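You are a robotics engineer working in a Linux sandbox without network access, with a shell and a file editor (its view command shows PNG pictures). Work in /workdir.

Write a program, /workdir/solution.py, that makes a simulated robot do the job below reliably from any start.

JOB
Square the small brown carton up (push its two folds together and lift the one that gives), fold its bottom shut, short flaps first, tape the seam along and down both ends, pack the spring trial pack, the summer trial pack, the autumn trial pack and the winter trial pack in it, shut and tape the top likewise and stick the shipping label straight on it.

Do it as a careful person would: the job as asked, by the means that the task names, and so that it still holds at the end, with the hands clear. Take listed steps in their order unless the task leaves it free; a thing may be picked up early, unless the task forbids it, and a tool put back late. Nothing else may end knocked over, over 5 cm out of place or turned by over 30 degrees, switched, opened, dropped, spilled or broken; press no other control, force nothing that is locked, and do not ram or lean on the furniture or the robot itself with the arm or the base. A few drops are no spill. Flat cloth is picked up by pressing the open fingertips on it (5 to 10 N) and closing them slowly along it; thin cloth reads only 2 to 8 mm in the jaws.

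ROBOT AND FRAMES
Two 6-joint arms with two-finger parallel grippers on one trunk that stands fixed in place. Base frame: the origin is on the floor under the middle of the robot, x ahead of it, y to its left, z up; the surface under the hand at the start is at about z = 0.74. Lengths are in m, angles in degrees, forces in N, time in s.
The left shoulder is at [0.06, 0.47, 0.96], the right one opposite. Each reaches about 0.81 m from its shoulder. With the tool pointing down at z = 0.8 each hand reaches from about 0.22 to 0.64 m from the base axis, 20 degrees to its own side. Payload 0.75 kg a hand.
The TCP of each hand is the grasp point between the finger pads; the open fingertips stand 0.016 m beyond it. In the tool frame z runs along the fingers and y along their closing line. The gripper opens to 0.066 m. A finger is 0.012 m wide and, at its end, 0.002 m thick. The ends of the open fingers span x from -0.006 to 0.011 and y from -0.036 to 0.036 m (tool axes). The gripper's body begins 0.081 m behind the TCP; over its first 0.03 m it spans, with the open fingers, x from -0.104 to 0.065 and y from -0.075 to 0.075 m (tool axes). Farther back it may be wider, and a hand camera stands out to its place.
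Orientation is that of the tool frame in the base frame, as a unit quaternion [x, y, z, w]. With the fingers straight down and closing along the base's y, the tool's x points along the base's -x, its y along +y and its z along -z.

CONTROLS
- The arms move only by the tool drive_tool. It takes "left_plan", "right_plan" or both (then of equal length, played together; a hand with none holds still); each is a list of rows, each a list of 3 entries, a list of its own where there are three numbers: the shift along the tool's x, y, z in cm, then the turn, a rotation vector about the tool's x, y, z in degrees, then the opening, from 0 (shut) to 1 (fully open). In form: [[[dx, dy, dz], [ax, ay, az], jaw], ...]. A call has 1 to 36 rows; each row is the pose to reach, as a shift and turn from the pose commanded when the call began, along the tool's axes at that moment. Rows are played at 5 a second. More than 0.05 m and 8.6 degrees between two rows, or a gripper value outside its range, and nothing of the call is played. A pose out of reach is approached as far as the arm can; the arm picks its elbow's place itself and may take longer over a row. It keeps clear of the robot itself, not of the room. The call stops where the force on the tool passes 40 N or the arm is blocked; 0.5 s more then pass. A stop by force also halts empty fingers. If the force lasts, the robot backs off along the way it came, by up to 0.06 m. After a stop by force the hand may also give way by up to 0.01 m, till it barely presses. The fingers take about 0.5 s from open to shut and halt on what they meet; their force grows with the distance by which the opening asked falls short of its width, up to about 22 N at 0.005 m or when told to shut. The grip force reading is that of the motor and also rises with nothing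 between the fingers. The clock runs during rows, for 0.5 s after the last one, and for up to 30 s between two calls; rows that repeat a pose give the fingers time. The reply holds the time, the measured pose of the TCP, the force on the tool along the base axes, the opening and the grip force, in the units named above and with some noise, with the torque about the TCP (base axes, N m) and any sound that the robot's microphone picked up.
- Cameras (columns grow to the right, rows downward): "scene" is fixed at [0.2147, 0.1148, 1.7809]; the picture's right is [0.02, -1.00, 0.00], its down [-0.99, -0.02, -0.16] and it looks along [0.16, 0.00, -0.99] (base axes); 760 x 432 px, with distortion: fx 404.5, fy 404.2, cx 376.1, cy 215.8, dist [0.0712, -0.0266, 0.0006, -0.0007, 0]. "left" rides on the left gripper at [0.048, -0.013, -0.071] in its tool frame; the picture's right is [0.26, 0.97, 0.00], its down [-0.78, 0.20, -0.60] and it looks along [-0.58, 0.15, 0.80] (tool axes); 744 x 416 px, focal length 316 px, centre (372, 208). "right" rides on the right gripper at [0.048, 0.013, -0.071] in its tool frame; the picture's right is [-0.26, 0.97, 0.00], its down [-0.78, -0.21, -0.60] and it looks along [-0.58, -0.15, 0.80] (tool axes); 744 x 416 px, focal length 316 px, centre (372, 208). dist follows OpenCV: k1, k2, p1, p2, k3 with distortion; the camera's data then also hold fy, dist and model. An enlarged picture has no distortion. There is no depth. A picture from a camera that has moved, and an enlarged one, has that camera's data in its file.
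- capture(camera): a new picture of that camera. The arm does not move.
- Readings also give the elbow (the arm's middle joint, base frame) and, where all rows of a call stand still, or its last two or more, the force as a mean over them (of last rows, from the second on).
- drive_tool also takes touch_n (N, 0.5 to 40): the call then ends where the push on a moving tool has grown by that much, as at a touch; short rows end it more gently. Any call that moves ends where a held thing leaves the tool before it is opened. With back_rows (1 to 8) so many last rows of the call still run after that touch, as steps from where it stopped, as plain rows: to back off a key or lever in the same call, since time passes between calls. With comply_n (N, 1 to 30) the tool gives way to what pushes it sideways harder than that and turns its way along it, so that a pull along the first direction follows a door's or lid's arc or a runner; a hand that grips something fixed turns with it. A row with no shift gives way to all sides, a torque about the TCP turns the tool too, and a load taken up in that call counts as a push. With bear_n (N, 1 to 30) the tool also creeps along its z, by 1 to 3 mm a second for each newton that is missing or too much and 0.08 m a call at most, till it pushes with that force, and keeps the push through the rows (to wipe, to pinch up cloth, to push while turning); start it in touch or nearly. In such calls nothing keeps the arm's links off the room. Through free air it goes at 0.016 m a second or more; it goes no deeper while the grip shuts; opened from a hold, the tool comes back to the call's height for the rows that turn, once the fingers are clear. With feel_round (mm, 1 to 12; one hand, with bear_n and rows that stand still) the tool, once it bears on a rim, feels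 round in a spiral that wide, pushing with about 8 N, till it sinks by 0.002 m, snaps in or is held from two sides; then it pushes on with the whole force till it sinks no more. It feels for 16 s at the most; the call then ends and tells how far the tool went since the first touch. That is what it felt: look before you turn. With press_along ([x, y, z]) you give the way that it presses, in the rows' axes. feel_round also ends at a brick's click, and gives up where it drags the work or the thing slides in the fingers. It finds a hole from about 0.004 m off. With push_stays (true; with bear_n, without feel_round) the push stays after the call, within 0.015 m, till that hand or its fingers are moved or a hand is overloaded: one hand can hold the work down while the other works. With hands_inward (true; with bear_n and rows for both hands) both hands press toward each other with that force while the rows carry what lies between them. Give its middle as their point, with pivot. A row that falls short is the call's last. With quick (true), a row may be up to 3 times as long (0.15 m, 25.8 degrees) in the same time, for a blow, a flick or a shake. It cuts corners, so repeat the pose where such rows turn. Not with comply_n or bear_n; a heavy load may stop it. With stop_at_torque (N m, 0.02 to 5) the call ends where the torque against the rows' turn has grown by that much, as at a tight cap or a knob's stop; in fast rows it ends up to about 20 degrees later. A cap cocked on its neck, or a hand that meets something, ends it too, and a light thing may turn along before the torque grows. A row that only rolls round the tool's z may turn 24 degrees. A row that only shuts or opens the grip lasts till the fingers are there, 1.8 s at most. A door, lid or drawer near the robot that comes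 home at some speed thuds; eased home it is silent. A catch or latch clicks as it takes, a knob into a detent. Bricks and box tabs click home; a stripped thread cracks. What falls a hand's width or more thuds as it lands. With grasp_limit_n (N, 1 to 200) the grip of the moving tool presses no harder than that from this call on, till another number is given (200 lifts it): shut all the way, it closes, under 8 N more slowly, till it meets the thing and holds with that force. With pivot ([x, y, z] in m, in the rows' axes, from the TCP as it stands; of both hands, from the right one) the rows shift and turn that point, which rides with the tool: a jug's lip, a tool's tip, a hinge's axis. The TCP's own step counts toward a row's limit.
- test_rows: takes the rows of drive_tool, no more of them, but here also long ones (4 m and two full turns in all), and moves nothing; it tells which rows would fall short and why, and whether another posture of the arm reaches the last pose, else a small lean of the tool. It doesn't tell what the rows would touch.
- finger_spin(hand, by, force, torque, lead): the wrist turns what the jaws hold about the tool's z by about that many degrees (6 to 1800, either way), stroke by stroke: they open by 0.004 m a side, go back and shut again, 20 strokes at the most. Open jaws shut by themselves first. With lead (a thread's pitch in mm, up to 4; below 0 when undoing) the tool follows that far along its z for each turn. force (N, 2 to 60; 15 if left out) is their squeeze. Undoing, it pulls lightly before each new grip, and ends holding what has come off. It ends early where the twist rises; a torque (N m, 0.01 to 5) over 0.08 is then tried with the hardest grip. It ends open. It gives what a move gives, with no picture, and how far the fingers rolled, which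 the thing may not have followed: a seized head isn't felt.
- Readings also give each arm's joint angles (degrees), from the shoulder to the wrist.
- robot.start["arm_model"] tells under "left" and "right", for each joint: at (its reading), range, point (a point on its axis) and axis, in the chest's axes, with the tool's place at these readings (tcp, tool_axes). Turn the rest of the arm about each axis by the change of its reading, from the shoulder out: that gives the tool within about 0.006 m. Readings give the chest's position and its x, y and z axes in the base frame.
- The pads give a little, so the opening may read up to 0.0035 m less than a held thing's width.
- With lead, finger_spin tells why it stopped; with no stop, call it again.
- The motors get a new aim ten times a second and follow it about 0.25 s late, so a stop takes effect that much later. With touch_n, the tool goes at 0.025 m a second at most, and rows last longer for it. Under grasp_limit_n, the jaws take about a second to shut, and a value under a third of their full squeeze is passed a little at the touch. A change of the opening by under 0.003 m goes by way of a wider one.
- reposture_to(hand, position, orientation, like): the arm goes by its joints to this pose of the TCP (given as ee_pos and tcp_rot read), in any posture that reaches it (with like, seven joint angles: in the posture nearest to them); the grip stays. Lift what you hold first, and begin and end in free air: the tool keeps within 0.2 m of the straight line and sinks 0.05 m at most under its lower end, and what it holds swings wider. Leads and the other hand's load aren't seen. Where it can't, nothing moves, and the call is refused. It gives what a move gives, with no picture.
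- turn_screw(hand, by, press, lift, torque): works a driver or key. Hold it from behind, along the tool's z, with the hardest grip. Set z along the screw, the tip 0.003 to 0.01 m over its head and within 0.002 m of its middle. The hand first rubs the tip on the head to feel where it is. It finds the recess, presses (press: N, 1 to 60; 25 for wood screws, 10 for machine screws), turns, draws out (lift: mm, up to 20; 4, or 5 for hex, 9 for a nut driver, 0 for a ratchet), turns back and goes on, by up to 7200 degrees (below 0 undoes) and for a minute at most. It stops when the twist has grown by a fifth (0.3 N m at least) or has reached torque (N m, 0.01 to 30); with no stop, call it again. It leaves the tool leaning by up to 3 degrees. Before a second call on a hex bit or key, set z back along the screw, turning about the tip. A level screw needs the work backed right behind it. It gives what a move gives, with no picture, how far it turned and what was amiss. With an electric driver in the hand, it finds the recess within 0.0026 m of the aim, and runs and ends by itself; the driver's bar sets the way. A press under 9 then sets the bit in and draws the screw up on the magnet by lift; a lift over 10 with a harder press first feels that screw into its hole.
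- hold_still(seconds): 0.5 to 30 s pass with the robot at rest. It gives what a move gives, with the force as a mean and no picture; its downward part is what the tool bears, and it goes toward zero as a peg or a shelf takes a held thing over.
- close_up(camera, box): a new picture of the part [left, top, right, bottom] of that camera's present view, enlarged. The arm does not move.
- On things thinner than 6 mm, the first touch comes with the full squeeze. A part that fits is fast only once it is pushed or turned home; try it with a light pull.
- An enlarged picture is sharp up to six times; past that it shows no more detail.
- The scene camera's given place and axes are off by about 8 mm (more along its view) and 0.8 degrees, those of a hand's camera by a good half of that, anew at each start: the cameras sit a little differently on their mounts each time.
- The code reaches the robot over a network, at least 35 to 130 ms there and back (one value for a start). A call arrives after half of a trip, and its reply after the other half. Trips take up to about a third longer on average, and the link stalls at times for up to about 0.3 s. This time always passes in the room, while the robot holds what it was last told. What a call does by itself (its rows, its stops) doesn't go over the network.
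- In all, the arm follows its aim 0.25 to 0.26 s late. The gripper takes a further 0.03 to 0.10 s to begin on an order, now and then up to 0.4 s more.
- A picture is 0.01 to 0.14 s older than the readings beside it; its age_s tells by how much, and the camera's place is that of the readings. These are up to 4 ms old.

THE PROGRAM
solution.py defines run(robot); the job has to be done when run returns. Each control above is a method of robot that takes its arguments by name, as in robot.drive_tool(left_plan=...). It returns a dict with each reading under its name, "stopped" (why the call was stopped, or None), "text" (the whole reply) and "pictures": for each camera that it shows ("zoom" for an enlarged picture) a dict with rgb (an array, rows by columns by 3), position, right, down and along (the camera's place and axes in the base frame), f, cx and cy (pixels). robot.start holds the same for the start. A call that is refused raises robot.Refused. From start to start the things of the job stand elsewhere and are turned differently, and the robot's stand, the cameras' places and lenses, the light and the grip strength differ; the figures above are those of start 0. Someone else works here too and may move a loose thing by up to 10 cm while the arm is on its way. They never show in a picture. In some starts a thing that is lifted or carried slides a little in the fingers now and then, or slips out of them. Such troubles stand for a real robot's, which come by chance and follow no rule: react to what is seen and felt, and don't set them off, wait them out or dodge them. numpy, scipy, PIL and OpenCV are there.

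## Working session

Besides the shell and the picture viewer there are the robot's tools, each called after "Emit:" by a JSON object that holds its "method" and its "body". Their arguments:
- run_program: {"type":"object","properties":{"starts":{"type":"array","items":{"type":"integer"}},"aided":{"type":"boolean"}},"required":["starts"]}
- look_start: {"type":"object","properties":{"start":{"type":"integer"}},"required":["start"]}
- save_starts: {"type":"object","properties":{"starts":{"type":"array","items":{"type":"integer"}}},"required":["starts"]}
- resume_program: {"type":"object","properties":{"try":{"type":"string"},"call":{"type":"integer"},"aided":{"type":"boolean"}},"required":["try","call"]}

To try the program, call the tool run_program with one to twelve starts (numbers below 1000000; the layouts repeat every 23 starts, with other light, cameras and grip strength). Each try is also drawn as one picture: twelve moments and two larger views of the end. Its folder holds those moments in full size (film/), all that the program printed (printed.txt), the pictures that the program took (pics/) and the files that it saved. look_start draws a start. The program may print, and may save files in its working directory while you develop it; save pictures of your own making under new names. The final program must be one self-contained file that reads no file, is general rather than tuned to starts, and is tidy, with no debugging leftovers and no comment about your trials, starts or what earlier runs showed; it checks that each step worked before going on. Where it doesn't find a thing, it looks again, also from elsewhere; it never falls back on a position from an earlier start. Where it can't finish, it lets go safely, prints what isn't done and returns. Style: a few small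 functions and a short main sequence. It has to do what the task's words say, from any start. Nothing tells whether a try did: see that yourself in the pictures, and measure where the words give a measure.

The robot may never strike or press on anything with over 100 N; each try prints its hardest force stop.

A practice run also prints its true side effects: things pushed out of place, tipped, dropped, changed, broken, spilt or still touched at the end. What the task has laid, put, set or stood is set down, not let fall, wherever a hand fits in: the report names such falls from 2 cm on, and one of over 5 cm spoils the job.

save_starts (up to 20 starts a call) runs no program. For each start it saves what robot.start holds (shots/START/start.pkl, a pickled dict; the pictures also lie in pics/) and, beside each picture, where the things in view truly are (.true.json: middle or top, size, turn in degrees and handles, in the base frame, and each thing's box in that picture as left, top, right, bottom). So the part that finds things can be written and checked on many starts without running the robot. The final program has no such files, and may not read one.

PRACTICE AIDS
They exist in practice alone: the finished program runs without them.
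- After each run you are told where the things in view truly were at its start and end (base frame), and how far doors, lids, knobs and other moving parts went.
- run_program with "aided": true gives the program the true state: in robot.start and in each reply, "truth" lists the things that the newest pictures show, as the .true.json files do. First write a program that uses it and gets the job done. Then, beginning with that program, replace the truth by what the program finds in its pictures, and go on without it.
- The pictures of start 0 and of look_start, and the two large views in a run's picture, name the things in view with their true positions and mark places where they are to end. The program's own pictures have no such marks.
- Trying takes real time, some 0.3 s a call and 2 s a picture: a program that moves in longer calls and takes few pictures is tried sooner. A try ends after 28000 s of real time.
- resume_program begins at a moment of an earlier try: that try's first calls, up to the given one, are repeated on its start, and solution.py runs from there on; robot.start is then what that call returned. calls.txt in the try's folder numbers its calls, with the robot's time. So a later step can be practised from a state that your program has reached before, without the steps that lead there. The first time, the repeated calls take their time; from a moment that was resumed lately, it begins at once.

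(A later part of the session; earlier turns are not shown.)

```bash
cd /workdir && cat src/eye.py
```

```text
# ------------------------------------------------------------------ seeing

COLOURS = {"table": (0, 0), "grey": (0.14, -0.14), "carton": (0.34, -0.49), "tape": (0.52, -0.86), "red": (1.04, -0.22),
           "spring": (-0.32, -0.81), "summer": (0.35, -1.5), "autumn": (0.75, -1.0), "winter": (-0.38, 0.33)}   # log of red and blue over green, less the table's
BROWN, TAPE = {"carton": 1, "tape": 0.2}, {"tape": 1, "autumn": 1, "carton": -0.5}
FINGERS = np.array([[x, way * y, z] for xs, y, z in (((0.008, -0.001), 0.001, 0.0145), ((0.0147, -0.0123), 0.0142, -0.0155))
                    for way in (1, -1) for x in xs])                  # corners of the shut fingers' ends
SQUARE = np.array([[-1, -1], [1, -1], [1, 1], [-1, 1]]) / 2


def grid(xs, ys, z):
    return np.stack(np.broadcast_arrays(np.array(xs)[:, None], np.array(ys), z), -1)


def bulk(side, q):
    """Balls (x, y, z, radius) that hold an arm and its gripper, without the fingers."""
    elbow, wrist, T = links(side, q)
    path = [shoulder(side), elbow[:3, 3], wrist[:3, 3], apply(T, -0.12 * Z)]
    middles = np.vstack([np.linspace(a, b, 7) for a, b in zip(path, path[1:])])
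    return np.vstack([np.c_[middles, np.linspace(0.06, 0.04, 21)], np.c_[apply(T, BODY), np.full(len(BODY), 0.025)]])


def clearance(origin, points, balls):
    """How far the lines of sight from the origin to the points stay clear of the balls."""
    rays = (points - origin) / np.linalg.norm(points - origin, axis=1, keepdims=True)
    return (np.linalg.norm(np.cross(rays[:, None], balls[:, :3] - origin), axis=2) - balls[:, 3]).min(axis=1)


class View:
    """A picture and its camera."""

    def __init__(self, picture, error=np.eye(4), tint=None):
        self.rgb = picture["rgb"]
        self.camera = error @ tool(picture["position"], picture["along"], y=picture["down"])
        self.focal, self.centre = np.array([picture["f"], picture.get("fy", picture["f"])]), np.array([picture["cx"], picture["cy"]])
        self.lens = picture.get("dist", np.zeros(5))
        self.size = np.array(self.rgb.shape[1::-1])
        smooth = cv2.GaussianBlur(self.rgb.astype(np.float32), (0, 0), 0.8)
        self.light = smooth.mean(axis=2)
        self.chroma = np.log((smooth[..., ::2] + 2) / (smooth[..., 1:2] + 2))
        self.hidden = np.zeros(self.light.shape, np.uint8)
        self.tint = tint or self.table_colour()

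    def project(self, points):
        p = (np.asarray(points) - self.camera[:3, 3]) @ self.camera[:3, :3]
        p = p[..., :2] / np.maximum(p[..., 2:], 0.01)
        r = np.minimum((p * p).sum(axis=-1, keepdims=True), 1.5)
        return self.centre + self.focal * p * (1 + r * (self.lens[0] + r * (self.lens[1] + r * self.lens[4])))

    def holds(self, points):
        return (np.abs(self.project(points) / self.size - 0.5) < 0.49).all()

    def scale(self, point):
        """Pixels per metre at a point."""
        return float(self.focal[0] / np.linalg.norm(point - self.camera[:3, 3]))

    def sample(self, image, points):
        return cv2.remap(image, self.project(points).astype(np.float32), None, cv2.INTER_LINEAR)

    def table_colour(self):
        """Chroma and brightness of the table, which tell the camera's colour cast and exposure."""
        points = grid(np.arange(0.33, 0.62, 0.005), np.arange(-0.55, 0.45, 0.005), TABLE)
        chroma, light = self.sample(self.chroma, points), self.sample(self.light, points)
        blue = (np.linalg.norm(chroma - [-0.15, 0.11], axis=2) < 0.13) & (light > 0.5 * np.percentile(light[light > 0], 75))
        return np.median(chroma[blue], axis=0), np.median(light[blue])

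    def hide(self, balls):
        for *middle, radius in balls:
            cv2.circle(self.hidden, tuple(self.project(middle).astype(int).tolist()), int(1.1 * radius * self.scale(middle)), 1, -1)

    def votes(self, **worth):
        """For each pixel, how much it speaks for a thing; worth gives that by colour. The arms speak neither way."""
        worth = {"table": -1.0, "grey": -0.7, **worth}
        plane = grid(np.arange(-2, 2, 0.02), np.arange(-2, 2, 0.02), 0)[..., :2] - COLOURS["grey"]
        odds = {name: sum(np.exp(-np.linalg.norm(plane - depth * (np.array(colour) - COLOURS["grey"]), axis=2) / 0.025) for depth in (0.9, 1.25))
                for name, colour in COLOURS.items()}
        total, where = sum(odds.values()), ((self.chroma - self.tint[0] + 2) / 0.02)[..., ::-1].astype(np.float32)
        vote, grey = (cv2.remap((share / total).astype(np.float32), where, None, cv2.INTER_LINEAR)
                      for share in (sum(worth.get(name, -0.3) * odds[name] for name in odds if name != "grey"), odds["grey"]))
        white = np.clip(4 * (self.light / self.tint[1] - 1.05), 0, 1)
        return vote + grey * (white * worth.get("white", worth["grey"]) + (1 - white) * worth["grey"] * (1 - self.hidden))

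    def silhouette(self, parts, shrink=1):
        """Where a shape is seen that is made of convex parts, each given by its corners."""
        mask = np.zeros(-(-self.size[::-1] // shrink), np.uint8)
        for part in np.round(16 * (self.project(parts) - (shrink - 1) / 2) / shrink).astype(np.int32):
            cv2.fillConvexPoly(mask, cv2.convexHull(part), 1, shift=4)
        return mask

    def fit(self, votes, shape, start, spread, rounds=16):
        """The numbers for which the shape covers the most votes, and how many these are."""
        small = cv2.resize(votes, tuple((-(-self.size // 2)).tolist()), interpolation=cv2.INTER_AREA)
        start, spread = np.array(start, float), np.array(spread, float)

        def score(x):
            return float(small[self.silhouette(shape(*(start + spread * x)), 2).view(bool)].sum()) - 2 * x @ x

        random, mean, cover = np.random.default_rng(0), np.zeros(len(start)), np.eye(len(start))
        for _ in range(rounds):
            best = np.array(sorted(random.multivariate_normal(mean, cover, 12 + 4 * len(start)), key=score)[-3 - len(start):])
            cover = 0.55 * cover + 0.45 * (best - mean).T @ (best - mean) / len(best)
            mean = best.mean(axis=0)
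        return start + spread * mean, score(mean)

    def match(self, votes, parts):
        """How well a shape and the votes agree: 1 if they fill it and end at its outline."""
        inside = self.silhouette(parts)
        reach = 2 * int(0.012 * self.scale(np.mean(parts, axis=(0, 1)))) + 1
        around = cv2.dilate(inside, np.ones((reach, reach), np.uint8)) > inside
        own = np.maximum(votes[inside > 0], 0).sum()
        return float(own / (1 + np.abs(votes[inside > 0]).sum() + 2 * np.maximum(votes[around], 0).sum()))

    def scan(self, votes, size, z, xs, ys, yaws):
        """Place (x, y, yaw) of the level rectangle of this size that holds the most votes and has the fewest around it."""
        xs, ys = (np.arange(low - size[0], high + size[0], 0.004) for low, high in (xs, ys))
        flat, n = self.sample(votes, grid(xs, ys, z)), int(size[0] / 0.004)
        reach = 0.004 * np.arange(-n * 3 // 4 - 4, n * 3 // 4 + 5)
        found = []
        for yaw in yaws:
            out = (np.abs(apply(turn(Z, -yaw), grid(reach, reach, 0))[..., :2]) - np.array(size) / 2).max(axis=2)
            score = (cv2.filter2D(flat, -1, np.float32(out < 0)) - cv2.filter2D(np.maximum(flat, 0), -1, np.float32(np.abs(out - 0.01) < 0.008)))[n:-n, n:-n]
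            i, j = np.unravel_index(score.argmax(), score.shape)
            found.append((score[i, j], xs[i + n], ys[j + n], yaw))
        return max(found)[1:]

    def wedge(self, corners, tip, reach):
        """The pixel of a dark wedge's tip, looked for around where its corners (those at the tip first) are expected, and how sure it is."""
        mm, corners = self.scale(corners[0]) / 1000, self.project(corners)
        hull, end = cv2.convexHull(np.float32(corners), returnPoints=False)[:, 0], corners[:4].mean(axis=0)
        colour = cv2.GaussianBlur(np.float32(self.rgb), (0, 0), 1.2)
        tone = np.log(colour.mean(axis=2) + 1.2 * np.ptp(colour, axis=2) + 8)
        slope = np.array([cv2.Sobel(tone, -1, 1, 0), cv2.Sobel(tone, -1, 0, 1)]) * mm / 4
        slope /= np.linalg.norm(slope, axis=0) + 0.25
        steps = np.arange(-int(1000 * reach * mm), int(1000 * reach * mm) + 1)
        score, total = np.zeros((len(steps),) * 2), 1e-6
        for i, j in zip(hull, np.roll(hull, -1)):
            along, length = unit(corners[j] - corners[i]), np.linalg.norm(corners[j] - corners[i])
            for p in corners[i] + np.arange(0.7 * mm, length * (min(i, j) < 4), 1.4 * mm)[:, None] * along:
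                weight = np.exp(-np.linalg.norm(p - end) / mm / 18)
                across = [cv2.getRectSubPix(part, score.shape, tuple(p)) for part in slope]
                score, total = score + weight * (across[0] * along[1] - across[1] * along[0]), total + weight
        v, u = np.unravel_index(cv2.GaussianBlur(score, (0, 0), 1).argmax(), score.shape)
        return self.project(tip) + steps[[u, v]], score[v, u] / total


# ------------------------------------------------------------------ shapes

def block(T, size):
    """Corners of a block that stands at T."""
    return apply(T, np.array([[*corner, z] for corner in SQUARE for z in (0, 1)]) * size)


def drum(T, radius, low, high):
    return apply(T, [[radius * cosd(a), radius * sind(a), z] for a in range(0, 360, 20) for z in (low, high)])


def lying(x, y, yaw, angle):
    """Frame of the lying carton's lower long wall, given the place of the carton's middle."""
    return place(x, y, yaw) @ shift(-WIDTH / 2 * cosd(angle), 0, 0)


def tube_shape(x, y, yaw, angle):
    corners = block(np.eye(4), [LENGTH + 0.005, HEIGHT + 2 * FLAP, 1])
    corners = corners * [1, 1, 0.005] + corners[:, 2:] * WIDTH * [cosd(angle), 0, sind(abs(angle))]
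    return apply(lying(x, y, yaw, angle), [corners])


def box_shape(z, x, y, yaw, skew, *flaps):
    """The standing carton with its upper hinges at z; its near, right, far and left flaps are folded in by their angles."""
    hinges = np.c_[SQUARE * (2 * np.array(HINGE) + BOARD), np.zeros(4)] @ [[1, 0, 0], [sind(skew), cosd(skew), 0], [0, 0, 1]]
    ends, down, flaps = np.roll(hinges, -1, axis=0), (TABLE - z) * Z, np.array(flaps)[:, None]
    along = (ends - hinges) / np.linalg.norm(ends - hinges, axis=1, keepdims=True)
    up = FLAP * (cosd(flaps) * Z + sind(flaps) * along[:, [1, 0, 2]] * [-1, 1, 0])
    a, b = hinges + 0.004 * along, ends - 0.004 * along
    parts = [np.stack([hinges, ends, ends + down, hinges + down], axis=1), np.stack([a, b, b + up, a + up], axis=1)]
    return apply(place(x, y, yaw, z), np.vstack(parts + [[hinges + down]] * int(z < TABLE + UPRIGHT + 0.01)))


def gun_shape(G):
    """The red parts of the tape gun: the hub of its roll and its handle."""
    return np.array([drum(G, 0.0365, 0.024, 0.026), np.resize(block(G @ shift(-0.125, -0.0247, -0.014), [0.13, 0.019, 0.028]), (36, 3))])


# ----------------------------------------------------------- finding things

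class Eye:
    """Finds the things of the job, mostly in close-ups of the scene camera."""

    def __init__(self, rig):
        self.rig, self.error, self.whole = rig, np.eye(4), View(rig.look("scene"))
        self.tints, self.edge, self.random = {"scene": self.whole.tint}, None, np.random.default_rng(0)
        self.lying, self.standing = None, None            # the carton as it was last seen
        self.packed = {}                                  # for each pack in the carton, its end and its height

    def view(self, points=None, margin=0.04):
        """A new picture of the whole scene, or a close-up of these points."""
        box = None
        if points is not None:
            points, size = np.reshape(points, (-1, 3)), self.whole.size
            p = self.whole.project(points)
            half = size * np.max([*((np.ptp(p, axis=0) / 2 + margin * self.whole.scale(points[0])) / size), 1 / 12])
            if half[0] < 0.45 * size[0]:
                middle = np.clip((p.min(axis=0) + p.max(axis=0)) / 2, half, size - half)
                box = np.r_[middle - half, middle + half].astype(int).tolist()
        view = View(self.rig.look("scene", box), self.error, self.tints["scene"])
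        for s in SIDES:
            view.hide(bulk(s, self.rig.angles(s)))
            view.hide([[*apply(self.rig.pose(s), [0, y * self.rig.width(s), z]), 0.02 - z / 3] for y in (-0.5, 0.5) for z in (0, -0.035)])
        return view

    def hand_view(self, side):
        view = View(self.rig.look(side), self.rig.pose(side) @ inv(self.rig.reading(side)), self.tints.get(side))
        view.hidden[:] = 1
        return view

    def from_above(self, side, x, y):
        """A picture of a place on the table, taken by a hand."""
        away = np.array([x, y, 0]) - shoulder(side) * [1, 1, 0]
        p = shoulder(side) + unit(away) * np.clip(np.linalg.norm(away) - 0.22, 0.2, 0.42) + 0.07 * Z
        self.rig.fly(**{side: finger(p, heading(away), 0)}, jaw=1.0)
        view = self.hand_view(side)
        park(self.rig, side)
        return view

    def search(self, what, find, side, *places):
        """Find a thing with the scene camera or, failing that, with a hand's camera from above these places."""
        found = find(self.view(), self.view)
        for x, y in places:
            if found is None:
                view = self.from_above(side, x, y)
                found = find(view, lambda *_: view)
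        if found is None:
            raise Failed(what + " is not seen")
        return found

    # calibration

    def choose_rest(self):
        """Have the right arm wait farther out if it would hide the table from the scene camera."""
        work = np.vstack([grid(np.arange(0.27, 0.62, 0.04), np.arange(-0.5, 0.46, 0.04), 0.78).reshape(-1, 3),
                          grid(np.arange(0.24, 0.52, 0.02), np.arange(-0.22, 0.14, 0.02), 0.9).reshape(-1, 3)])
        rests = [self.rig.rest["right"]] + [finger([0.06 + 0.22 * cosd(a), -0.47 - 0.22 * sind(a), 1.0], -a, 30) for a in (25, 50, 75, 95)]
        hidden = [np.mean(clearance(self.whole.camera[:3, 3], work, bulk("right", posture("right", T))) < 0) for T in rests]
        self.rig.rest["right"] = rests[np.argmin(hidden + 0.015 * np.arange(len(rests)))]

    def showings(self, side):
        """Varied poses in which the scene camera sees the shut fingertips from the side."""
        m, origin, other, poses = mirror(side), self.whole.camera[:3, 3], SIDES[side == "left"], []
        for x, y, z, toward, lean, roll in self.random.uniform([0.28, -0.02, 0.89, -30, 15, -130], [0.52, 0.46, 0.97, 110, 80, 130], (500, 6)):
            T = finger([x, -m * y, z], m * toward, lean, m * roll)
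            q, p = posture(side, T), self.whole.project(T[:3, 3])
            if (margin(q) > 12 and q[2] < 140 and abs(q[3]) < 100 and q[4] > 15 and lowest(T) > 0.88
                    and (np.abs(p / self.whole.size - 0.5) < 0.42).all() and np.linalg.norm(np.cross(unit(T[:3, 3] - origin), T[:3, 2])) > 0.65
                    and clearance(origin, T[None, :3, 3], np.vstack([bulk(side, q), bulk(other, self.rig.angles(other))])) > 0):
                poses.append((T, q))
        chosen = poses[:1]
        while len(chosen) < min(9, len(poses)):
            chosen.append(max(poses, key=lambda a: min(np.linalg.norm((a[1] - q) * [2, 2, 2, 1, 1, 0.3]) for _, q in chosen)))
        return [T for T, _ in sorted(chosen, key=lambda a: a[1][5])]

    def show(self, side):
        """Show the fingertips to the scene camera; returns the readings and the picture for each pose."""
        rig, shown = self.rig, []
        for T in self.showings(side):
            rig.fly(**{side: T}, jaw=0.0)
            shown.append((side, rig.reading(side), rig.angles(side), self.view(rig.reading(side)[:3, 3], 0.08)))
        park(rig, side)
        return shown

    def calibrate(self, shown):
        """Learn the errors of the scene camera's pose and of the joint readings from where the fingertips are seen."""
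        def errors(x):
            x, origin = x * np.r_[[0.008] * 3, [0.6] * 3, [0.9, 0.3, 0.4, 2.0, 1.3, 0] * 2], shift(self.whole.camera[:3, 3])
            return origin @ twist(x) @ inv(origin), dict(zip(SIDES, x[6:].reshape(2, 6)))

        def expected(x):
            error, bias = errors(x)
            return [(view, inv(error) @ biased(s, T, bias[s], q)) for s, T, q, view in shown]

        def misses(x):
            return np.array([(view.project(apply(T, TIP * Z)) - p) / view.scale(T[:3, 3]) for (view, T), p in zip(expected(x), tips)])

        x = np.zeros(18)
        for reach in (0.05, 0.008):
            tips, sure = map(np.array, zip(*[view.wedge(apply(T, FINGERS), apply(T, TIP * Z), reach) for view, T in expected(x)]))
            weight = np.clip(sure / 0.3 - 1, 0, 1)[:, None] / 0.0006
            for loss in ("soft_l1", "cauchy"):
                x = least_squares(lambda x: np.r_[(weight * misses(x)).ravel(), x], x, loss=loss, f_scale=2.0, xtol=1e-3).x
        good = [s for (s, *_), miss, score in zip(shown, misses(x), sure) if np.linalg.norm(miss) < 0.002 and score > 0.38]; log("  cal", ''.join(s[0] for s in good), (1000 * np.linalg.norm(misses(x), axis=1)).round(1), 'sure %.2f' % np.median(sure))
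        if min(good.count(s) for s in SIDES) < 5:
            raise Failed("the fingertips are not seen well enough")
        self.error, self.rig.bias = errors(x)

    def find_edge(self):
        """Learn where the table's near edge is."""
        self.whole, xs = self.view(), np.arange(0.16, 0.4, 0.002)
        table = self.whole.sample(self.whole.votes(table=1, grey=-1), grid(xs, np.arange(-0.3, 0.45, 0.004), TABLE))
        self.edge = xs[np.argmin(np.cumsum((table > 0.3).mean(axis=1) - 0.15))]

    def trim_wrist(self, side):
        """Learn the error of the last joint's reading from how the lying carton is turned in the hand's picture."""
        for _ in range(3):
            self.tube()
            view = self.from_above(side, *self.lying[:2])
            self.tints[side], votes = view.tint, view.votes(**BROWN)
            x = view.fit(votes, lambda *p: tube_shape(*p, self.lying[3]), self.lying[:3], [0.015, 0.015, 6], 12)[0]; log("  trim", side, x - self.lying[:3], view.match(votes, tube_shape(*x, self.lying[3])))
            if view.match(votes, tube_shape(*x, self.lying[3])) > 0.8 and close(place(*x), place(*self.lying[:3]), 0.045, 15):
                self.rig.bias[side][5] += mirror(side) * (x[2] - self.lying[2])
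                return

    # packs

    def pack_votes(self, view, name):
        return view.votes(**{**dict.fromkeys(PACKS, -0.1), name: 1, "white": 0.1, "tape": 0.5 if name == "autumn" else 0, "grey": -0.4})

    def fit_pack(self, view, name, P, lies, spread):
        """The best of the ways in which a pack may lie near P (turn and size): how well it matches, its frame and its size."""
        votes, fits = self.pack_votes(view, name), []
        for by, size in lies:
            x, score = view.fit(votes, lambda *x: [block(place(*x), size)], numbers(P @ turn(Z, by)), [spread, spread, 1500 * spread], 12)
            fits.append((score, view.match(votes, [block(place(*x), size)]), place(*x), size))
        return max(fits, key=lambda fit: fit[0])[1:]

    def spot_pack(self, view, name):
        x = view.scan(self.pack_votes(view, name), PACK[:2], TABLE + 0.025, (0.2, 0.72), (-0.25, 0.5), range(0, 180, 15))
        return self.fit_pack(view, name, place(*x), [(0, PACK), (90, PACK)], 0.008)

    def pack(self, name):
        """Where a pack is, and its size as it lies."""
        def find(view, closer):
            match, P, _ = self.spot_pack(view, name)
            if match > 0.35:
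                view = closer(block(P, PACK))
                fit = self.fit_pack(view, name, P, [(0, PACK)], 0.005)
                for orders in ([[0, 1, 2]], [[0, 1, 2], [2, 1, 0], [2, 0, 1]]):          # flat, then also on a side or on end
                    if fit[0] < 0.9:
                        fit = self.fit_pack(view, name, fit[1], [(by, PACK[order]) for by in (0, 90) for order in orders], 0.008)
                self.match = fit[0]
                return fit[1:] if fit[0] > 0.65 else None

        return self.search("the %s pack" % name, find, "left", (0.4, 0.35), (0.45, 0.1), (0.6, 0.3))

    def pack_stays(self, name, P, size):
        """Whether the left hand's camera sees the pack where it was found."""
        match, Q, _ = self.fit_pack(self.hand_view("left"), name, P, [(0, size)], 0.008); log("  stays", round(match, 2), np.array(numbers(inv(P) @ Q)))
        return match > 0.6 and close(P, Q, 0.018, 12)

    def obstacles(self, name):
        """Frames and sizes of the label feeder and of the packs on the table, but for this one."""
        view = self.view()
        found = [self.spot_pack(view, other) for other in PACKS if other != name and other not in self.packed]
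        L = place(*self.spot_label(view)) @ shift(0.014, 0, 0)
        return [(P, size) for match, P, size in found if match > 0.35] + [(L, FEEDER)]

    def in_carton(self, name):
        """Whether the colour of a pack shows in the open carton."""
        B = self.standing

        def area(view):
            inside = view.sample(view.votes(**{name: 1}), apply(B, grid(np.arange(-0.1, 0.1, 0.002), np.arange(-0.07, 0.07, 0.002), -0.04))); log("  inside", name, (inside > 0.5).sum() * 0.002**2)
            return (inside > 0.5).sum() * 0.002**2

        return area(self.view(block(B, [LENGTH, WIDTH, 0]))) > 0.0015 or area(self.from_above("left", *(B[:2, 3] + [0.1, -0.12]))) > 0.001

    # carton

    def find_tube(self):
        """Search the table for the lying carton, which may have been moved, turned or opened since it was last seen."""
        view = self.view()
        votes, last = view.votes(**BROWN), self.lying
        yaws = np.arange(-180, 0, 8) if last is None else last[2] + np.arange(-80, 81, 8)
        starts = [[*view.scan(votes, (0.37, 0.25), TABLE + 0.02, (0.25, 0.6), (-0.35, 0.2), yaws), 2]]
        starts += [] if last is None else [[*last[:3], angle] for angle in (25, 75)]
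        x = max((view.fit(votes, tube_shape, x, [0.025, 0.025, 8, 3 + x[3] / 6], 12) for x in starts), key=lambda fit: fit[1])[0]
        if last is None:                        # the print tells the long wall from the short one
            ink = [view.sample(view.light, apply(lying(*x), grid(np.arange(u, u + 0.1, 0.002), np.arange(-0.03, 0.03, 0.002), 0.01))).std() for u in (0.1, -0.05)]
            x[2] += 180 * (ink[1] > ink[0])
        return x

    def tube(self, changed=False):
        """The lying carton: the frame of its lower long wall and the angle of its short walls."""
        for afresh in (changed or self.lying is None, True, True):
            x = self.find_tube() if afresh else self.lying
            view = self.view(tube_shape(*x))
            votes = view.votes(**BROWN)
            x, _ = view.fit(votes, tube_shape, x, [0.012, 0.012, 4, 8]); self.match = view.match(votes, tube_shape(*x))
            if view.match(votes, tube_shape(*x)) > 0.85:
                self.lying = x
                return lying(*x), abs(x[3])
        raise Failed("the lying carton is not seen clearly")

    def box(self, state, near=None):
        """The frame of the standing carton, and the angles of its two long flaps, near and far."""
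        def shape(*x):
            return box_shape(B[2, 3], *x)

        B = self.standing if near is None else near
        flaps, spread = {OPEN: ([0, 0, -10, 0], [8, 8, 15, 8]), FOLDED: ([38, 86, 38, 86], [10, 1, 10, 1]), SHUT: ([88, 90, 88, 90], [2, 1, 2, 1])}[state]
        for reach in (0.02, 0.06):
            view = self.view(shape(*numbers(B), 0, *flaps), 3 * reach)
            votes = view.votes(**BROWN)
            x = view.fit(votes, lambda *p: shape(*p, 0, *flaps), numbers(B), [reach, reach, 6 + 200 * reach], 10)[0]
            x, _ = view.fit(votes, shape, [*x, 0, *flaps], [0.005, 0.005, 3, 8 if state == OPEN else 2, *spread], 18); self.match = view.match(votes, shape(*x)); self.x = x
            if view.match(votes, shape(*x)) > (0.8 if reach < 0.05 else 0.6):
                self.standing = place(*x[:3], B[2, 3])
                return self.standing, [self.flap_angle(view, B[2, 3], x[:4], k, x[4 + k]) for k in (0, 2)]
        raise Failed("the carton does not stand as it should")

    def flap_angle(self, view, z, x, k, outline):
        """A flap's angle, told by the dark line of its free edge or else by the carton's outline."""
        size = 2 * int(0.0035 * view.scale(np.array([*x[:2], z]))) + 1
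        lines = cv2.morphologyEx(np.log(view.light + 6), cv2.MORPH_BLACKHAT, np.ones((size, size), np.uint8))
        angles = np.arange(-36, 95, 1.5)
        edges = np.array([np.linspace(*box_shape(z, *x, a, a, a, a)[4 + k, 2:], 42)[1:-1] for a in angles])
        seen = 1.0 - view.sample(view.hidden, edges)
        dark = (view.sample(cv2.GaussianBlur(np.minimum(lines, 0.6), (0, 0), size / 6), edges) * seen).sum(axis=1) / (seen.sum(axis=1) + 5)
        return angles[dark.argmax()] - 2 if dark.max() > 0.1 else outline

    def tape_on_top(self, B):
        """For points along the seam, whether tape is seen there."""
        view = self.view(block(B, [LENGTH, WIDTH, 0]))
        strip = view.sample(view.votes(**TAPE), apply(B, grid(np.arange(-0.1, 0.101, 0.005), np.arange(-0.012, 0.013, 0.003), BOARD)))
        return (strip > 0).mean(axis=1) > 0.5

    # tape gun and label

    def fit_gun(self, view, G, turns=(0,)):
        votes = view.votes(red=1)
        fits = [view.fit(votes, lambda *x: gun_shape(place(*x, G[2, 3])), numbers(G @ turn(Z, by)), [0.01, 0.01, 10], 12) for by in turns]
        G = place(*max(fits, key=lambda fit: fit[1])[0], G[2, 3])
        return view.match(votes, gun_shape(G)), G

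    def gun(self):
        """The frame of the lying tape gun, in the middle of its roll; x points to its nose."""
        def find(view, closer):
            x, y, _ = view.scan(view.votes(red=1), (0.06, 0.06), TABLE + 0.055, (0.3, 0.75), (-0.65, -0.2), [0])
            _, G = self.fit_gun(view, place(x, y, 10, TABLE + 0.029), (-30, 0, 30))
            if view.holds(gun_shape(G)):
                match, G = self.fit_gun(closer(gun_shape(G), 0.02), G); self.match = match
                return G if match > 0.7 else None

        return self.search("the tape gun", find, "right", (0.5, -0.47), (0.5, -0.25), (0.65, -0.5))

    def gun_stays(self, G):
        """Whether the right hand's camera sees the tape gun where it was found."""
        match, H = self.fit_gun(self.hand_view("right"), G); log("  stays", round(match, 2), np.array(numbers(inv(G) @ H)))
        return match > 0.6 and close(G, H, 0.02, 10)

    def spot_label(self, view):
        return view.scan(view.votes(white=1, grey=-0.2), LABEL, TABLE + FEEDER[2], (0.45, 0.75), (0.05, 0.45), range(-45, 46, 9))

    def fit_label(self, view, L, spread):
        def shape(*x):
            return [block(place(*x, L[2, 3]), [*LABEL, 0])]

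        votes = view.votes(white=1, grey=-0.4)
        x, _ = view.fit(votes, shape, numbers(L), [spread, spread, 5], 12); self.match = view.match(votes, shape(*x))
        return place(*x, L[2, 3]) if view.match(votes, shape(*x)) > 0.5 else None

    def label(self):
        """The label's frame on its feeder; x points away from its free end."""
        def find(view, closer):
            L = place(*self.spot_label(view), TABLE + FEEDER[2])
            return self.fit_label(closer(block(L, [*LABEL, 0])), L, 0.006)

        return self.search("the label", find, "left", (0.6, 0.25), (0.55, 0.4))
```

```bash
cd /workdir && sed -n 1,420p src/job.py
```

```text
# ------------------------------------------------------------ shared moves

OPENING = (0.405, -0.06, -93, 0.13)    # x, y, heading and least distance from the table's edge: for the flat carton,
FOLDING = (0.34, 0.005, -86, 0.07)     # for work on its flaps
TAPING = (0.38, -0.113, -42, 0.11)     # and along its seam


def site(eye, x, y, yaw, room):
    return place(max(x, eye.edge + room), y, yaw)


def inward(side):
    """Heading, in the carton's frame, from a hand's own end of the carton to its middle."""
    return 90 + 90 * mirror(side)


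def both(rig, pose, *ways, **options):
    """Move both hands alike; pose(side, *way) gives a hand's pose and opening for each of the ways."""
    rig.move(**{s: [pose(s, *way) for way in ways] for s in SIDES}, **options)


def feel(rig, side, way, force=6):
    """Move until something is touched; False if nothing is."""
    return not rig.go(side, shift(way) @ rig.aim[side], step=0.004, touch_n=force)


def bear(rig, force, tries=7, **ways):
    """Push on with one or both hands, each along its own way, until they read this force; returns what was added to the aims."""
    start = dict(rig.aim)
    for _ in range(tries):
        missing = {s: min(10, force + rig.force(s) @ way) for s, way in ways.items()}
        missing = {s: m for s, m in missing.items() if not -5 < m < 2.5}
        if not missing:
            break
        rig.move(**{s: pushing(rig, s, rig.aim[s], 0.7 * m * ways[s]) for s, m in missing.items()}, step=0.006)
    return {s: shift(rig.aim[s][:3, 3] - start[s][:3, 3]) for s in ways}


def pushing(rig, side, T, force):
    """Where to aim for a hand that is held at T to exert this force."""
    return shift(give(side, rig.angles(side), force)) @ T


def settle(rig, side, T, tolerance=0.002):
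    """Bring the measured pose to T by aiming off; returns that offset, which also holds for poses nearby."""
    for _ in range(4):
        error = T[:3, 3] - rig.pose(side)[:3, 3]
        twisted = rotvec(T @ inv(rig.pose(side)))
        if np.linalg.norm(error) < tolerance and np.linalg.norm(twisted) < 2.5:
            break
        A = twist([0, 0, 0, *(0.7 * twisted)]) @ rig.aim[side]
        A[:3, 3] = rig.aim[side][:3, 3] + 0.9 * error
        rig.go(side, A)
    return rig.aim[side] @ inv(T)


def park(rig, *sides):
    rig.fly(**{s: rig.rest[s] for s in sides or SIDES}, jaw=1.0)


def let_go(rig):
    """Set down what is carried, ease the fingers open, draw both hands back and park them."""
    if rig.load:
        side, rig.load = rig.load[0], None
        feel(rig, side, (TABLE - rig.pose(side)[2, 3]) * Z, 8)
    back = {s: rig.pose(s) @ shift(0, 0, -0.05) for s in SIDES}
    for ways in ({s: (rig.pose(s), min(1.0, rig.width(s) / JAW + 0.25)) for s in SIDES}, back,
                 {s: lifted(T, max(0.0, 1.03 - T[2, 3])) for s, T in back.items()}):
        try:
            rig.move(**ways, step=0.012)
        except Stopped:
            continue
    for s in SIDES:
        rig.repose(s, rig.rest[s], posture(s, rig.rest[s]))
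    park(rig)


def persist(rig, eye, step, *arguments, tries=3):
    """Do a step; where it goes wrong, let go and start it afresh from what is then seen."""
    for left in reversed(range(tries)):
        try:
            return step(rig, eye, *arguments)
        except (Failed, rig.robot.Refused) as trouble:
            print("%s: %s" % (step.__name__.replace("_", " "), trouble))
            let_go(rig)
            if not left:
                raise


def approach(rig, find, T, above, jaw=1.0):
    """Bring both hands to above(side, T) and look again, following the thing if it has been moved."""
    for _ in range(4):
        rig.fly(**{s: above(s, T) for s in SIDES}, jaw=jaw)
        T, before = find(), T
        if close(T, before, 0.015, 6):
            return T
    raise Failed("the carton does not stay where it was seen")


def get_bearings(rig, eye):
    eye.choose_rest()
    park(rig)
    eye.calibrate(eye.show("left") + eye.show("right"))
    eye.find_edge()
    for s in SIDES:
        eye.trim_wrist(s)


# ------------------------------------------------------------------- packs

def outline(P, size, n=5):
    """Points all over the footprint of a thing."""
    grid = np.linspace(-0.5, 0.5, n)
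    return apply(P, [[a * size[0], b * size[1], 0] for a in grid for b in grid])


def gap(P, size, points):
    """Least distance from the points to a block that stands at P."""
    p = apply(inv(P), points) - [0, 0, size[2] / 2]
    return np.linalg.norm(np.maximum(np.abs(p) - np.array(size) / 2, 0), axis=1).min()


def strain(T, others=()):
    """How hard a pose is for the left arm: zero in the middle of its range and well clear of other things."""
    q, body = posture("left", T), apply(T, BODY)
    room = min([body[:, 2].min() - TABLE] + [gap(P, size, body) for P, size in others])
    if margin(q) < 2 or room < 0.004:
        return np.inf
    return max(0, 45 - q[2]) + max(0, 25 - margin(q)) + max(0, 20 - q[4]) + 0.03 * abs(q[5]) + max(0, 30 - 1500 * room)


def easiest(P, grips, others=()):
    """Of grips (cost, pose in the pack's frame), the pose that suits the arm best, and what it costs in all."""
    best = None, np.inf
    for cost, grip in sorted(grips, key=lambda g: g[0]):
        if cost < best[1]:
            cost += max(strain(P @ grip, others), strain(lifted(P @ grip @ shift(0, 0, -0.075), 0.05)))
            best = (grip, cost) if cost < best[1] else best
    return best


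def any_grips(size):
    return [(0.4 * abs(lean) + 1.5 * abs(tilt) + 300 * abs(off),
             turn(Z, way) @ shift(off, 0, size[2] - 0.004) @ turn(X, tilt) @ turn(Y, 180 - lean))
            for way in (90, -90) for lean in range(-49, 50, 7) for tilt in (0, -6, 6, -11, 11, -16, 16) for off in (0, -0.022, 0.022)]


def packing_grips(size):
    """Upright and off the pack's middle, so that the gripper's body fits between the carton's short flaps."""
    return [(0, turn(Z, way) @ shift(0.022, 0, size[2]) @ turn(Y, 180)) for way in (90, -90)]


def take_pack(rig, eye, name, grips, others, found=None):
    """Lift a pack with the left hand; returns its size and the grip."""
    def over(P, back):
        return P @ grip @ shift(0, 0, -back)

    for _ in range(4):
        P, size = found or eye.pack(name)
        grip = easiest(P, grips(size), others)[0]
        if grip is None:
            raise Failed("the %s pack is out of reach" % name)
        rig.fly(lifted(over(P, 0.075), 0.05), jaw=1.0)
        rig.go("left", over(P, 0.075))
        if eye.pack_stays(name, P, size):
            break
        rig.go("left", lifted(rig.aim["left"], 0.05))
        park(rig, "left")
        found = None
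    else:
        raise Failed("the %s pack does not stay where it was seen" % name)
    settle(rig, "left", over(P, 0.04))
    if feel(rig, "left", 0.04 * over(P, 0)[:3, 2], 14):
        raise Failed("a finger has come down on the %s pack" % name)
    rig.go("left", 0.0)
    if abs(rig.width("left") - size[0]) > 0.008:
        raise Failed("the %s pack is not between the fingers" % name)
    rig.load = "left", "the %s pack" % name
    rig.go("left", lifted(over(P, 0), 0.03), lifted(over(P, 0.06), 0.07), step=0.015)
    return size, grip


def free_spot(eye, others, size, grip):
    """A place on the left of the table with room for the fingers, from where the pack can be packed."""
    points = np.vstack([outline(P, s) for P, s in others])

    def room(P):
        x, y, _ = outline(P, size, 2).T
        return min(gap(P, size + [0.035, 0, 0], points), x.min() - eye.edge, 0.485 - y.max(), y.min() - 0.185)

    def worth(P):
        return 2000 * min(room(P), 0.025) - strain(P @ grip, others) - easiest(P, packing_grips(size), others)[1]

    spots = [place(x, y, yaw) for x in np.arange(0.27, 0.6, 0.02) for y in np.arange(0.22, 0.46, 0.02) for yaw in range(-180, 180, 30)]
    return max(sorted(spots, key=room)[-300:], key=worth)


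def set_aside(rig, eye, name):
    """Move a pack that lies where the carton needs room, or that cannot be packed from where it lies."""
    (P, size), others = eye.pack(name), eye.obstacles(name)
    if outline(P, size, 2)[:, 1].min() > 0.18 and easiest(P, packing_grips(size), others)[1] < 45:
        return
    size, grip = take_pack(rig, eye, name, any_grips, others, (P, size))
    grip = tool(grip[:3, 3], grip[:3, 2] * [0, 1, 1], y=X * np.sign(grip[0, 1]))
    T = free_spot(eye, others, size, grip) @ grip
    rig.fly(lifted(T, 0.12))
    rig.go("left", lifted(T, 0.02), step=0.02)
    settle(rig, "left", lifted(T, 0.02), 0.004)
    feel(rig, "left", -0.03 * Z)
    rig.load = None
    rig.go("left", 1.0)
    rig.go("left", lifted(rig.aim["left"], 0.1), step=0.025)
    park(rig, "left")


def spread_flap(rig, eye):
    """Bend the far long flap outward, while the other hand holds the near one, so that the gripper fits in."""
    def at(side, B, out, z, jaw=0.4):
        return B @ finger([0, -mirror(side) * (HINGE[1] + out), z], inward(side), 25 if side == "right" else 38, 180), jaw

    B, (_, far) = eye.box(OPEN)
    if far < -12:
        return
    B = approach(rig, lambda: eye.box(OPEN)[0], B, lambda s, B: at(s, B, 0, 0.14)[0])
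    for far, near, step in (([(0, 0.09, 1), (0, 0.048, 1)], [(0, 0.09, 1), (0, 0.028, 1)], 0.015),
                            ([(0.012, 0.047), (0.042, 0.038), (0.066, 0.022), (0.066, 0.022)], [(0.012, 0.028), (0.038, 0.028), (0.045, 0.028)], 0.008),
                            ([(0.042, 0.038), (0.022, 0.046), (0.022, 0.12, 0.8)], [(0.02, 0.028), (0, 0.03), (0, 0.12, 0.8)], 0.012)):
        rig.move([at("left", B, *w) for w in far], [at("right", B, *w) for w in near], step=step)
    park(rig)
    if eye.box(OPEN)[1][1] > -10:
        raise Failed("the long flap has not stayed open")


def put_in(rig, eye, name):
    """Set a pack on the lower of the two piles at the carton's ends."""
    piles = {end: sum(height for e, height in eye.packed.values() if e == end) for end in (1, -1)}
    end, B = min(piles, key=piles.get), eye.box(OPEN)[0]
    size, _ = take_pack(rig, eye, name, packing_grips, eye.obstacles(name))
    low, eye.packed[name] = 0.004 - HEIGHT + piles[end] + size[2], (end, size[2])

    def at(u, z):
        v, lean = np.interp(z, [-0.047, 0.013], [0.002, 0.014]), np.interp(z, [0.06, 0.14], [0, 14])
        return B @ shift(0, v, z) @ turn([0.5, -1, 0], lean) @ turn(Z, 90 + 90 * end) @ shift(0.022 - u, 0, 0) @ turn(Y, 180)

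    rig.go("left", lifted(rig.aim["left"], 0.09), step=0.025)
    rig.fly(at(0.035, 0.15))
    off = settle(rig, "left", at(0.035, 0.135), 0.003)
    rig.go("left", off @ at(0.035, low + 0.09), off @ at(0.035, low + 0.055), step=0.018)
    rig.go("left", off @ at(0.058, low + 0.048), off @ at(0.058, low + 0.02), off @ at(0.058, low), None, step=0.01)
    rig.load = None
    rig.go("left", 1.0)
    rig.go("left", off @ at(0.056, low + 0.03), off @ at(0.04, low + 0.06), off @ at(0.04, 0.14), step=0.02)
    park(rig, "left")


def pack(rig, eye, name):
    if name in eye.packed and eye.in_carton(name):
        return
    eye.packed.pop(name, None)
    put_in(rig, eye, name)
    if not eye.in_carton(name):
        raise Failed("the %s pack is not in the carton" % name)


# --------------------------------------------------- squaring the carton up

def drag_flat(rig, eye):
    """Press on the flat carton with both hands and slide it to where it is opened."""
    goal = site(eye, *OPENING)
    for _ in range(5):
        C = eye.tube(changed=True)[0]
        if close(C, goal, 0.02, 6):
            return C
        by = np.clip(wrap(heading(goal[:3, 0]) - heading(C[:3, 0])), -52, 52)

        def at(side, C, t, z):
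            a, b = apply(C, [0.075, 0, 0.012]), apply(goal, [0.075, 0, 0.012])
            toward = 90 * mirror(side) + by * (t - 0.5)
            return finger(a + t * (b - a) + [-0.1 * cosd(toward), -0.1 * sind(toward), z], 50 * mirror(side), 25)

        C = approach(rig, lambda: eye.tube()[0], C, lambda s, C: at(s, C, 0, 0.1), 0.0)
        both(rig, at, (C, 0, 0.008))
        off = bear(rig, 15, left=-Z, right=-Z)
        both(rig, lambda s, t: off[s] @ at(s, C, t, 0.008), *[(t,) for t in np.linspace(0, 1, 7)], (1,), step=0.012)
        both(rig, at, (C, 1, 0.1))
        park(rig)
    raise Failed("the flat carton has not followed the hands")


def fingertip(rig, side):
    """Where the outer fingertip of a hand at a fold is read to be."""
    return apply(rig.pose(side), [0, -mirror(side) * rig.width(side) / 2, TIP])


def table_level(rig, *sides):
    """Touch the table; returns the height above it that is then read for the fingertips."""
    bear(rig, 12, **{s: -Z for s in sides})
    level = {s: fingertip(rig, s)[2] - TABLE for s in sides}
    if max(level.values()) > 0.015:
        raise Failed("the table is not under the fingers")
    return level


def close_in(rig, pose, heights, along):
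    """Slant down and inward in short steps, so that no joint sticks, until both fingertips meet the folds at these heights.

    Returns the heights and the distance from the folds that were then aimed at."""
    aims = {s: z + 0.003 for s, z in heights.items()}
    rig.move(**{s: [pose(s, 0.03, z + 0.016), pose(s, 0.042, z + 0.014), pose(s, 0.034, z)] for s, z in aims.items()}, step=0.012)
    for out in (0.028, 0.022, 0.016, *np.arange(0.01, -0.024, -0.005)):
        errors = {s: TABLE + z - fingertip(rig, s)[2] for s, z in heights.items()}
        aims = {s: np.clip(z + np.clip(0.7 * errors[s], -0.005, 0.0015), heights[s] - 0.01, heights[s] + 0.006) for s, z in aims.items()}
        rig.move(**{s: pose(s, out, z) for s, z in aims.items()}); log("   in %.3f" % out, *[np.round([1000 * (aims[s] - heights[s]), 1000 * (fingertip(rig, s)[2] - TABLE - heights[s]), rig.force(s) @ along], 1) for s in SIDES], np.linalg.norm(fingertip(rig, "left") - fingertip(rig, "right")).round(4))
        if out < 0.012 and (rig.force("right") - rig.force("left")) @ along > 11:
            return aims, out
    raise Failed("a finger has slipped over its fold")


def push_folds(rig, eye):
    """Push the two folds together and lift the right one, which gives; the carton then stays a little open."""
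    def pad(C, out, z, lean=30, rolled=0.0):
        """The left hand's outer finger at the left fold; rolling takes the other finger out of the wall's way."""
        T = finger([-LENGTH / 2 - out - 0.005 * rolled, 0, z], -20 * rolled, lean, 80 * rolled - 90)
        return C @ T @ shift(0, -JAW / 2, 0), 1.0

    def lift(C, out, z, angle=0):
        p = [LENGTH / 2 + WIDTH * cosd(angle) + out, 0, WIDTH * sind(angle) - 0.0003 * angle + z]
        return C @ finger(p, 180, np.interp(angle, [28, 50], [8, 25]), 90), 0.0

    def beside(side, C, out, z):
        return (pad if side == "left" else lift)(C, out, z)

    def squeeze(*ways):
        """Each way is the angle, the force and the left hand's attitude; returns how far apart the folds then are."""
        plans = {"left": [], "right": []}
        for angle, force, *attitude in ways:
            D = C @ shift(WIDTH / 2 * (1 - cosd(min(angle, 42))), 0, 0)
            down = 5 if attitude else 0.2 * force
            for s, (T, jaw), F in (("left", pad(D, 0, aims["left"], *attitude), force * C[:3, 0] - down * Z),
                                   ("right", lift(D, 0, aims["right"], angle), -force * C[:3, 0])):
                plans[s].append((pushing(rig, s, off[s] @ T, F), jaw))
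        rig.move(**plans, step=0.007, angle=6)
        return np.linalg.norm(fingertip(rig, "left") - fingertip(rig, "right"))

    C = approach(rig, lambda: eye.tube()[0], drag_flat(rig, eye), lambda s, C: beside(s, C, 0.024, 0.1)[0], 0.0)
    both(rig, beside, (C, 0.024, 0.008))
    level = table_level(rig, *SIDES); log(level)
    for height in (0.004, 0.005, 0.003):                  # the fold gives only if it is pushed between its two layers
        heights = {"left": level["left"] + height, "right": level["right"] + 0.0045}
        aims, out = close_in(rig, lambda s, out, z: beside(s, C, out, z), heights, C[:3, 0])
        off = {s: shift(mirror(s) * (out + 0.012) * C[:3, 0]) for s in SIDES}
        squeeze((0, 14))
        off = {s: T @ off[s] for s, T in bear(rig, 19, 2, left=C[:3, 0] - 0.2 * Z, right=-C[:3, 0]).items()}; log("h", fingertip(rig, "left")[2] - TABLE - level["left"], *[off[s][:3, 3] for s in SIDES]); eye.note(0)
        if (rig.force("right") - rig.force("left")) @ C[:3, 0] < 24:
            raise Failed("a finger has slipped over its fold")
        flat = np.linalg.norm(fingertip(rig, "left") - fingertip(rig, "right"))
        now = squeeze((10, 14), (21, 14)); log("span", flat, flat - now); eye.note(21)
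        if now < flat - 0.002:
            break
        squeeze((10, 10), (0, 4), (0, -8))
    else:
        raise Failed("the fold has not given")
    force = 7
    for ways in ([(22, 30 - 7 * t, t) for t in np.linspace(0, 1, 6)], [(32, 23, 1)], [(44, 25, 1)], [(56, 31, 1)], [(68, 36, 1)], [(80, 38, 1)]):
        squeeze(*[(angle, force, *attitude) for angle, *attitude in ways]); eye.note(ways[0][0]); log("      force", round(force, 1))
        force += 0.7 * (6 + 70 / ways[0][0] - rig.force("right") @ C[:3, 0])
    squeeze((60, force - 5, 36, 1), (42, force - 7, 33, 1))
    C = C @ shift(0.019, 0, 0)
    rig.move([pad(C, out, z, 30, 1) for out, z in ((0.01, 0.005), (0.03, 0.02), (0.04, 0.11))],
             [lift(C, *way) for way in ((0.008, 0, 28), (0.035, 0.006, 22), (0.035, 0.09, 22))], step=0.015)
    park(rig)


def overbend(rig, eye, C, start):
    """Raise the right fold between the open fingers and, bearing down on it, swing the carton well past square."""
    def brace(C, out, z):
        return C @ finger([-LENGTH / 2 - out, 0, z], -10, 38, -60), 0.0

    def astride(C, angle, drop, out=0.0):
        steep = max(angle, 60)
        u = LENGTH / 2 + WIDTH * cosd(angle) - min(drop, 0.027) * cosd(steep) / sind(steep)
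        return C @ finger([u + out, 0, max(0.025, WIDTH * sind(angle) - drop)], 180, 30, 90) @ shift(0, JAW / 2, 0)

    def beside(side, C, z):
        return brace(C, 0.016, z) if side == "left" else (astride(C, start, 0.038 - z, 0.035), 1.0)

    def swing(force, *ways):
        rig.go("right", *[pushing(rig, "right", off @ astride(C, *way), -force * C[:3, 0]) for way in ways], step=0.008)

    C, off = approach(rig, lambda: eye.tube()[0], C, lambda s, C: beside(s, C, 0.1)[0]), np.eye(4)
    both(rig, beside, (C, 0.008))
    table_level(rig, "left")
    C = C @ shift(-0.012, 0, 0)
    swing(7, *[(angle, 0.017) for angle in (start, 35, 48, 60) if angle >= start])
    for _ in range(8):
        u, _, z = apply(inv(C), fingertip(rig, "right")) - apply(inv(C), fingertip(rig, "left"))
        angle = heading([u - LENGTH, z]); eye.note(round(angle))
        if angle > 79:
            break
        off = shift((rig.aim["right"][:3, 3] - astride(C, angle, 0.017)[:3, 3]) * [1, 1, 0])
        swing(0, (min(angle + 12, 88), 0.017))
    else:
        raise Failed("the walls do not come upright")
    swing(0, (88, 0.03))
    off = bear(rig, 19, right=-Z)["right"] @ shift(off[:3, 3] / 2); eye.note(90)
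    top = fingertip(rig, "right")[2]
    rig.go("left", brace(C, 0.04, 0.015), brace(C, 0.11, 0.11), step=0.015); eye.note(91)
    for angle in (104, 116, 124, 131, 137, 143):          # the walls stop dead at 135 degrees
        swing(0, (angle - 4, 0.03), (angle, 0.03)); eye.note(angle); log("    sunk", top - fingertip(rig, "right")[2])
        if top - fingertip(rig, "right")[2] > 0.036:
            break
        off = bear(rig, 18, 1, right=-Z)["right"] @ off
    off = np.eye(4)
    swing(0, (120, 0.027), (100, 0.02, 0.005), (80, 0.01, 0.015), (80, -0.05, 0.03))
    park(rig)


def square_up(rig, eye):
```

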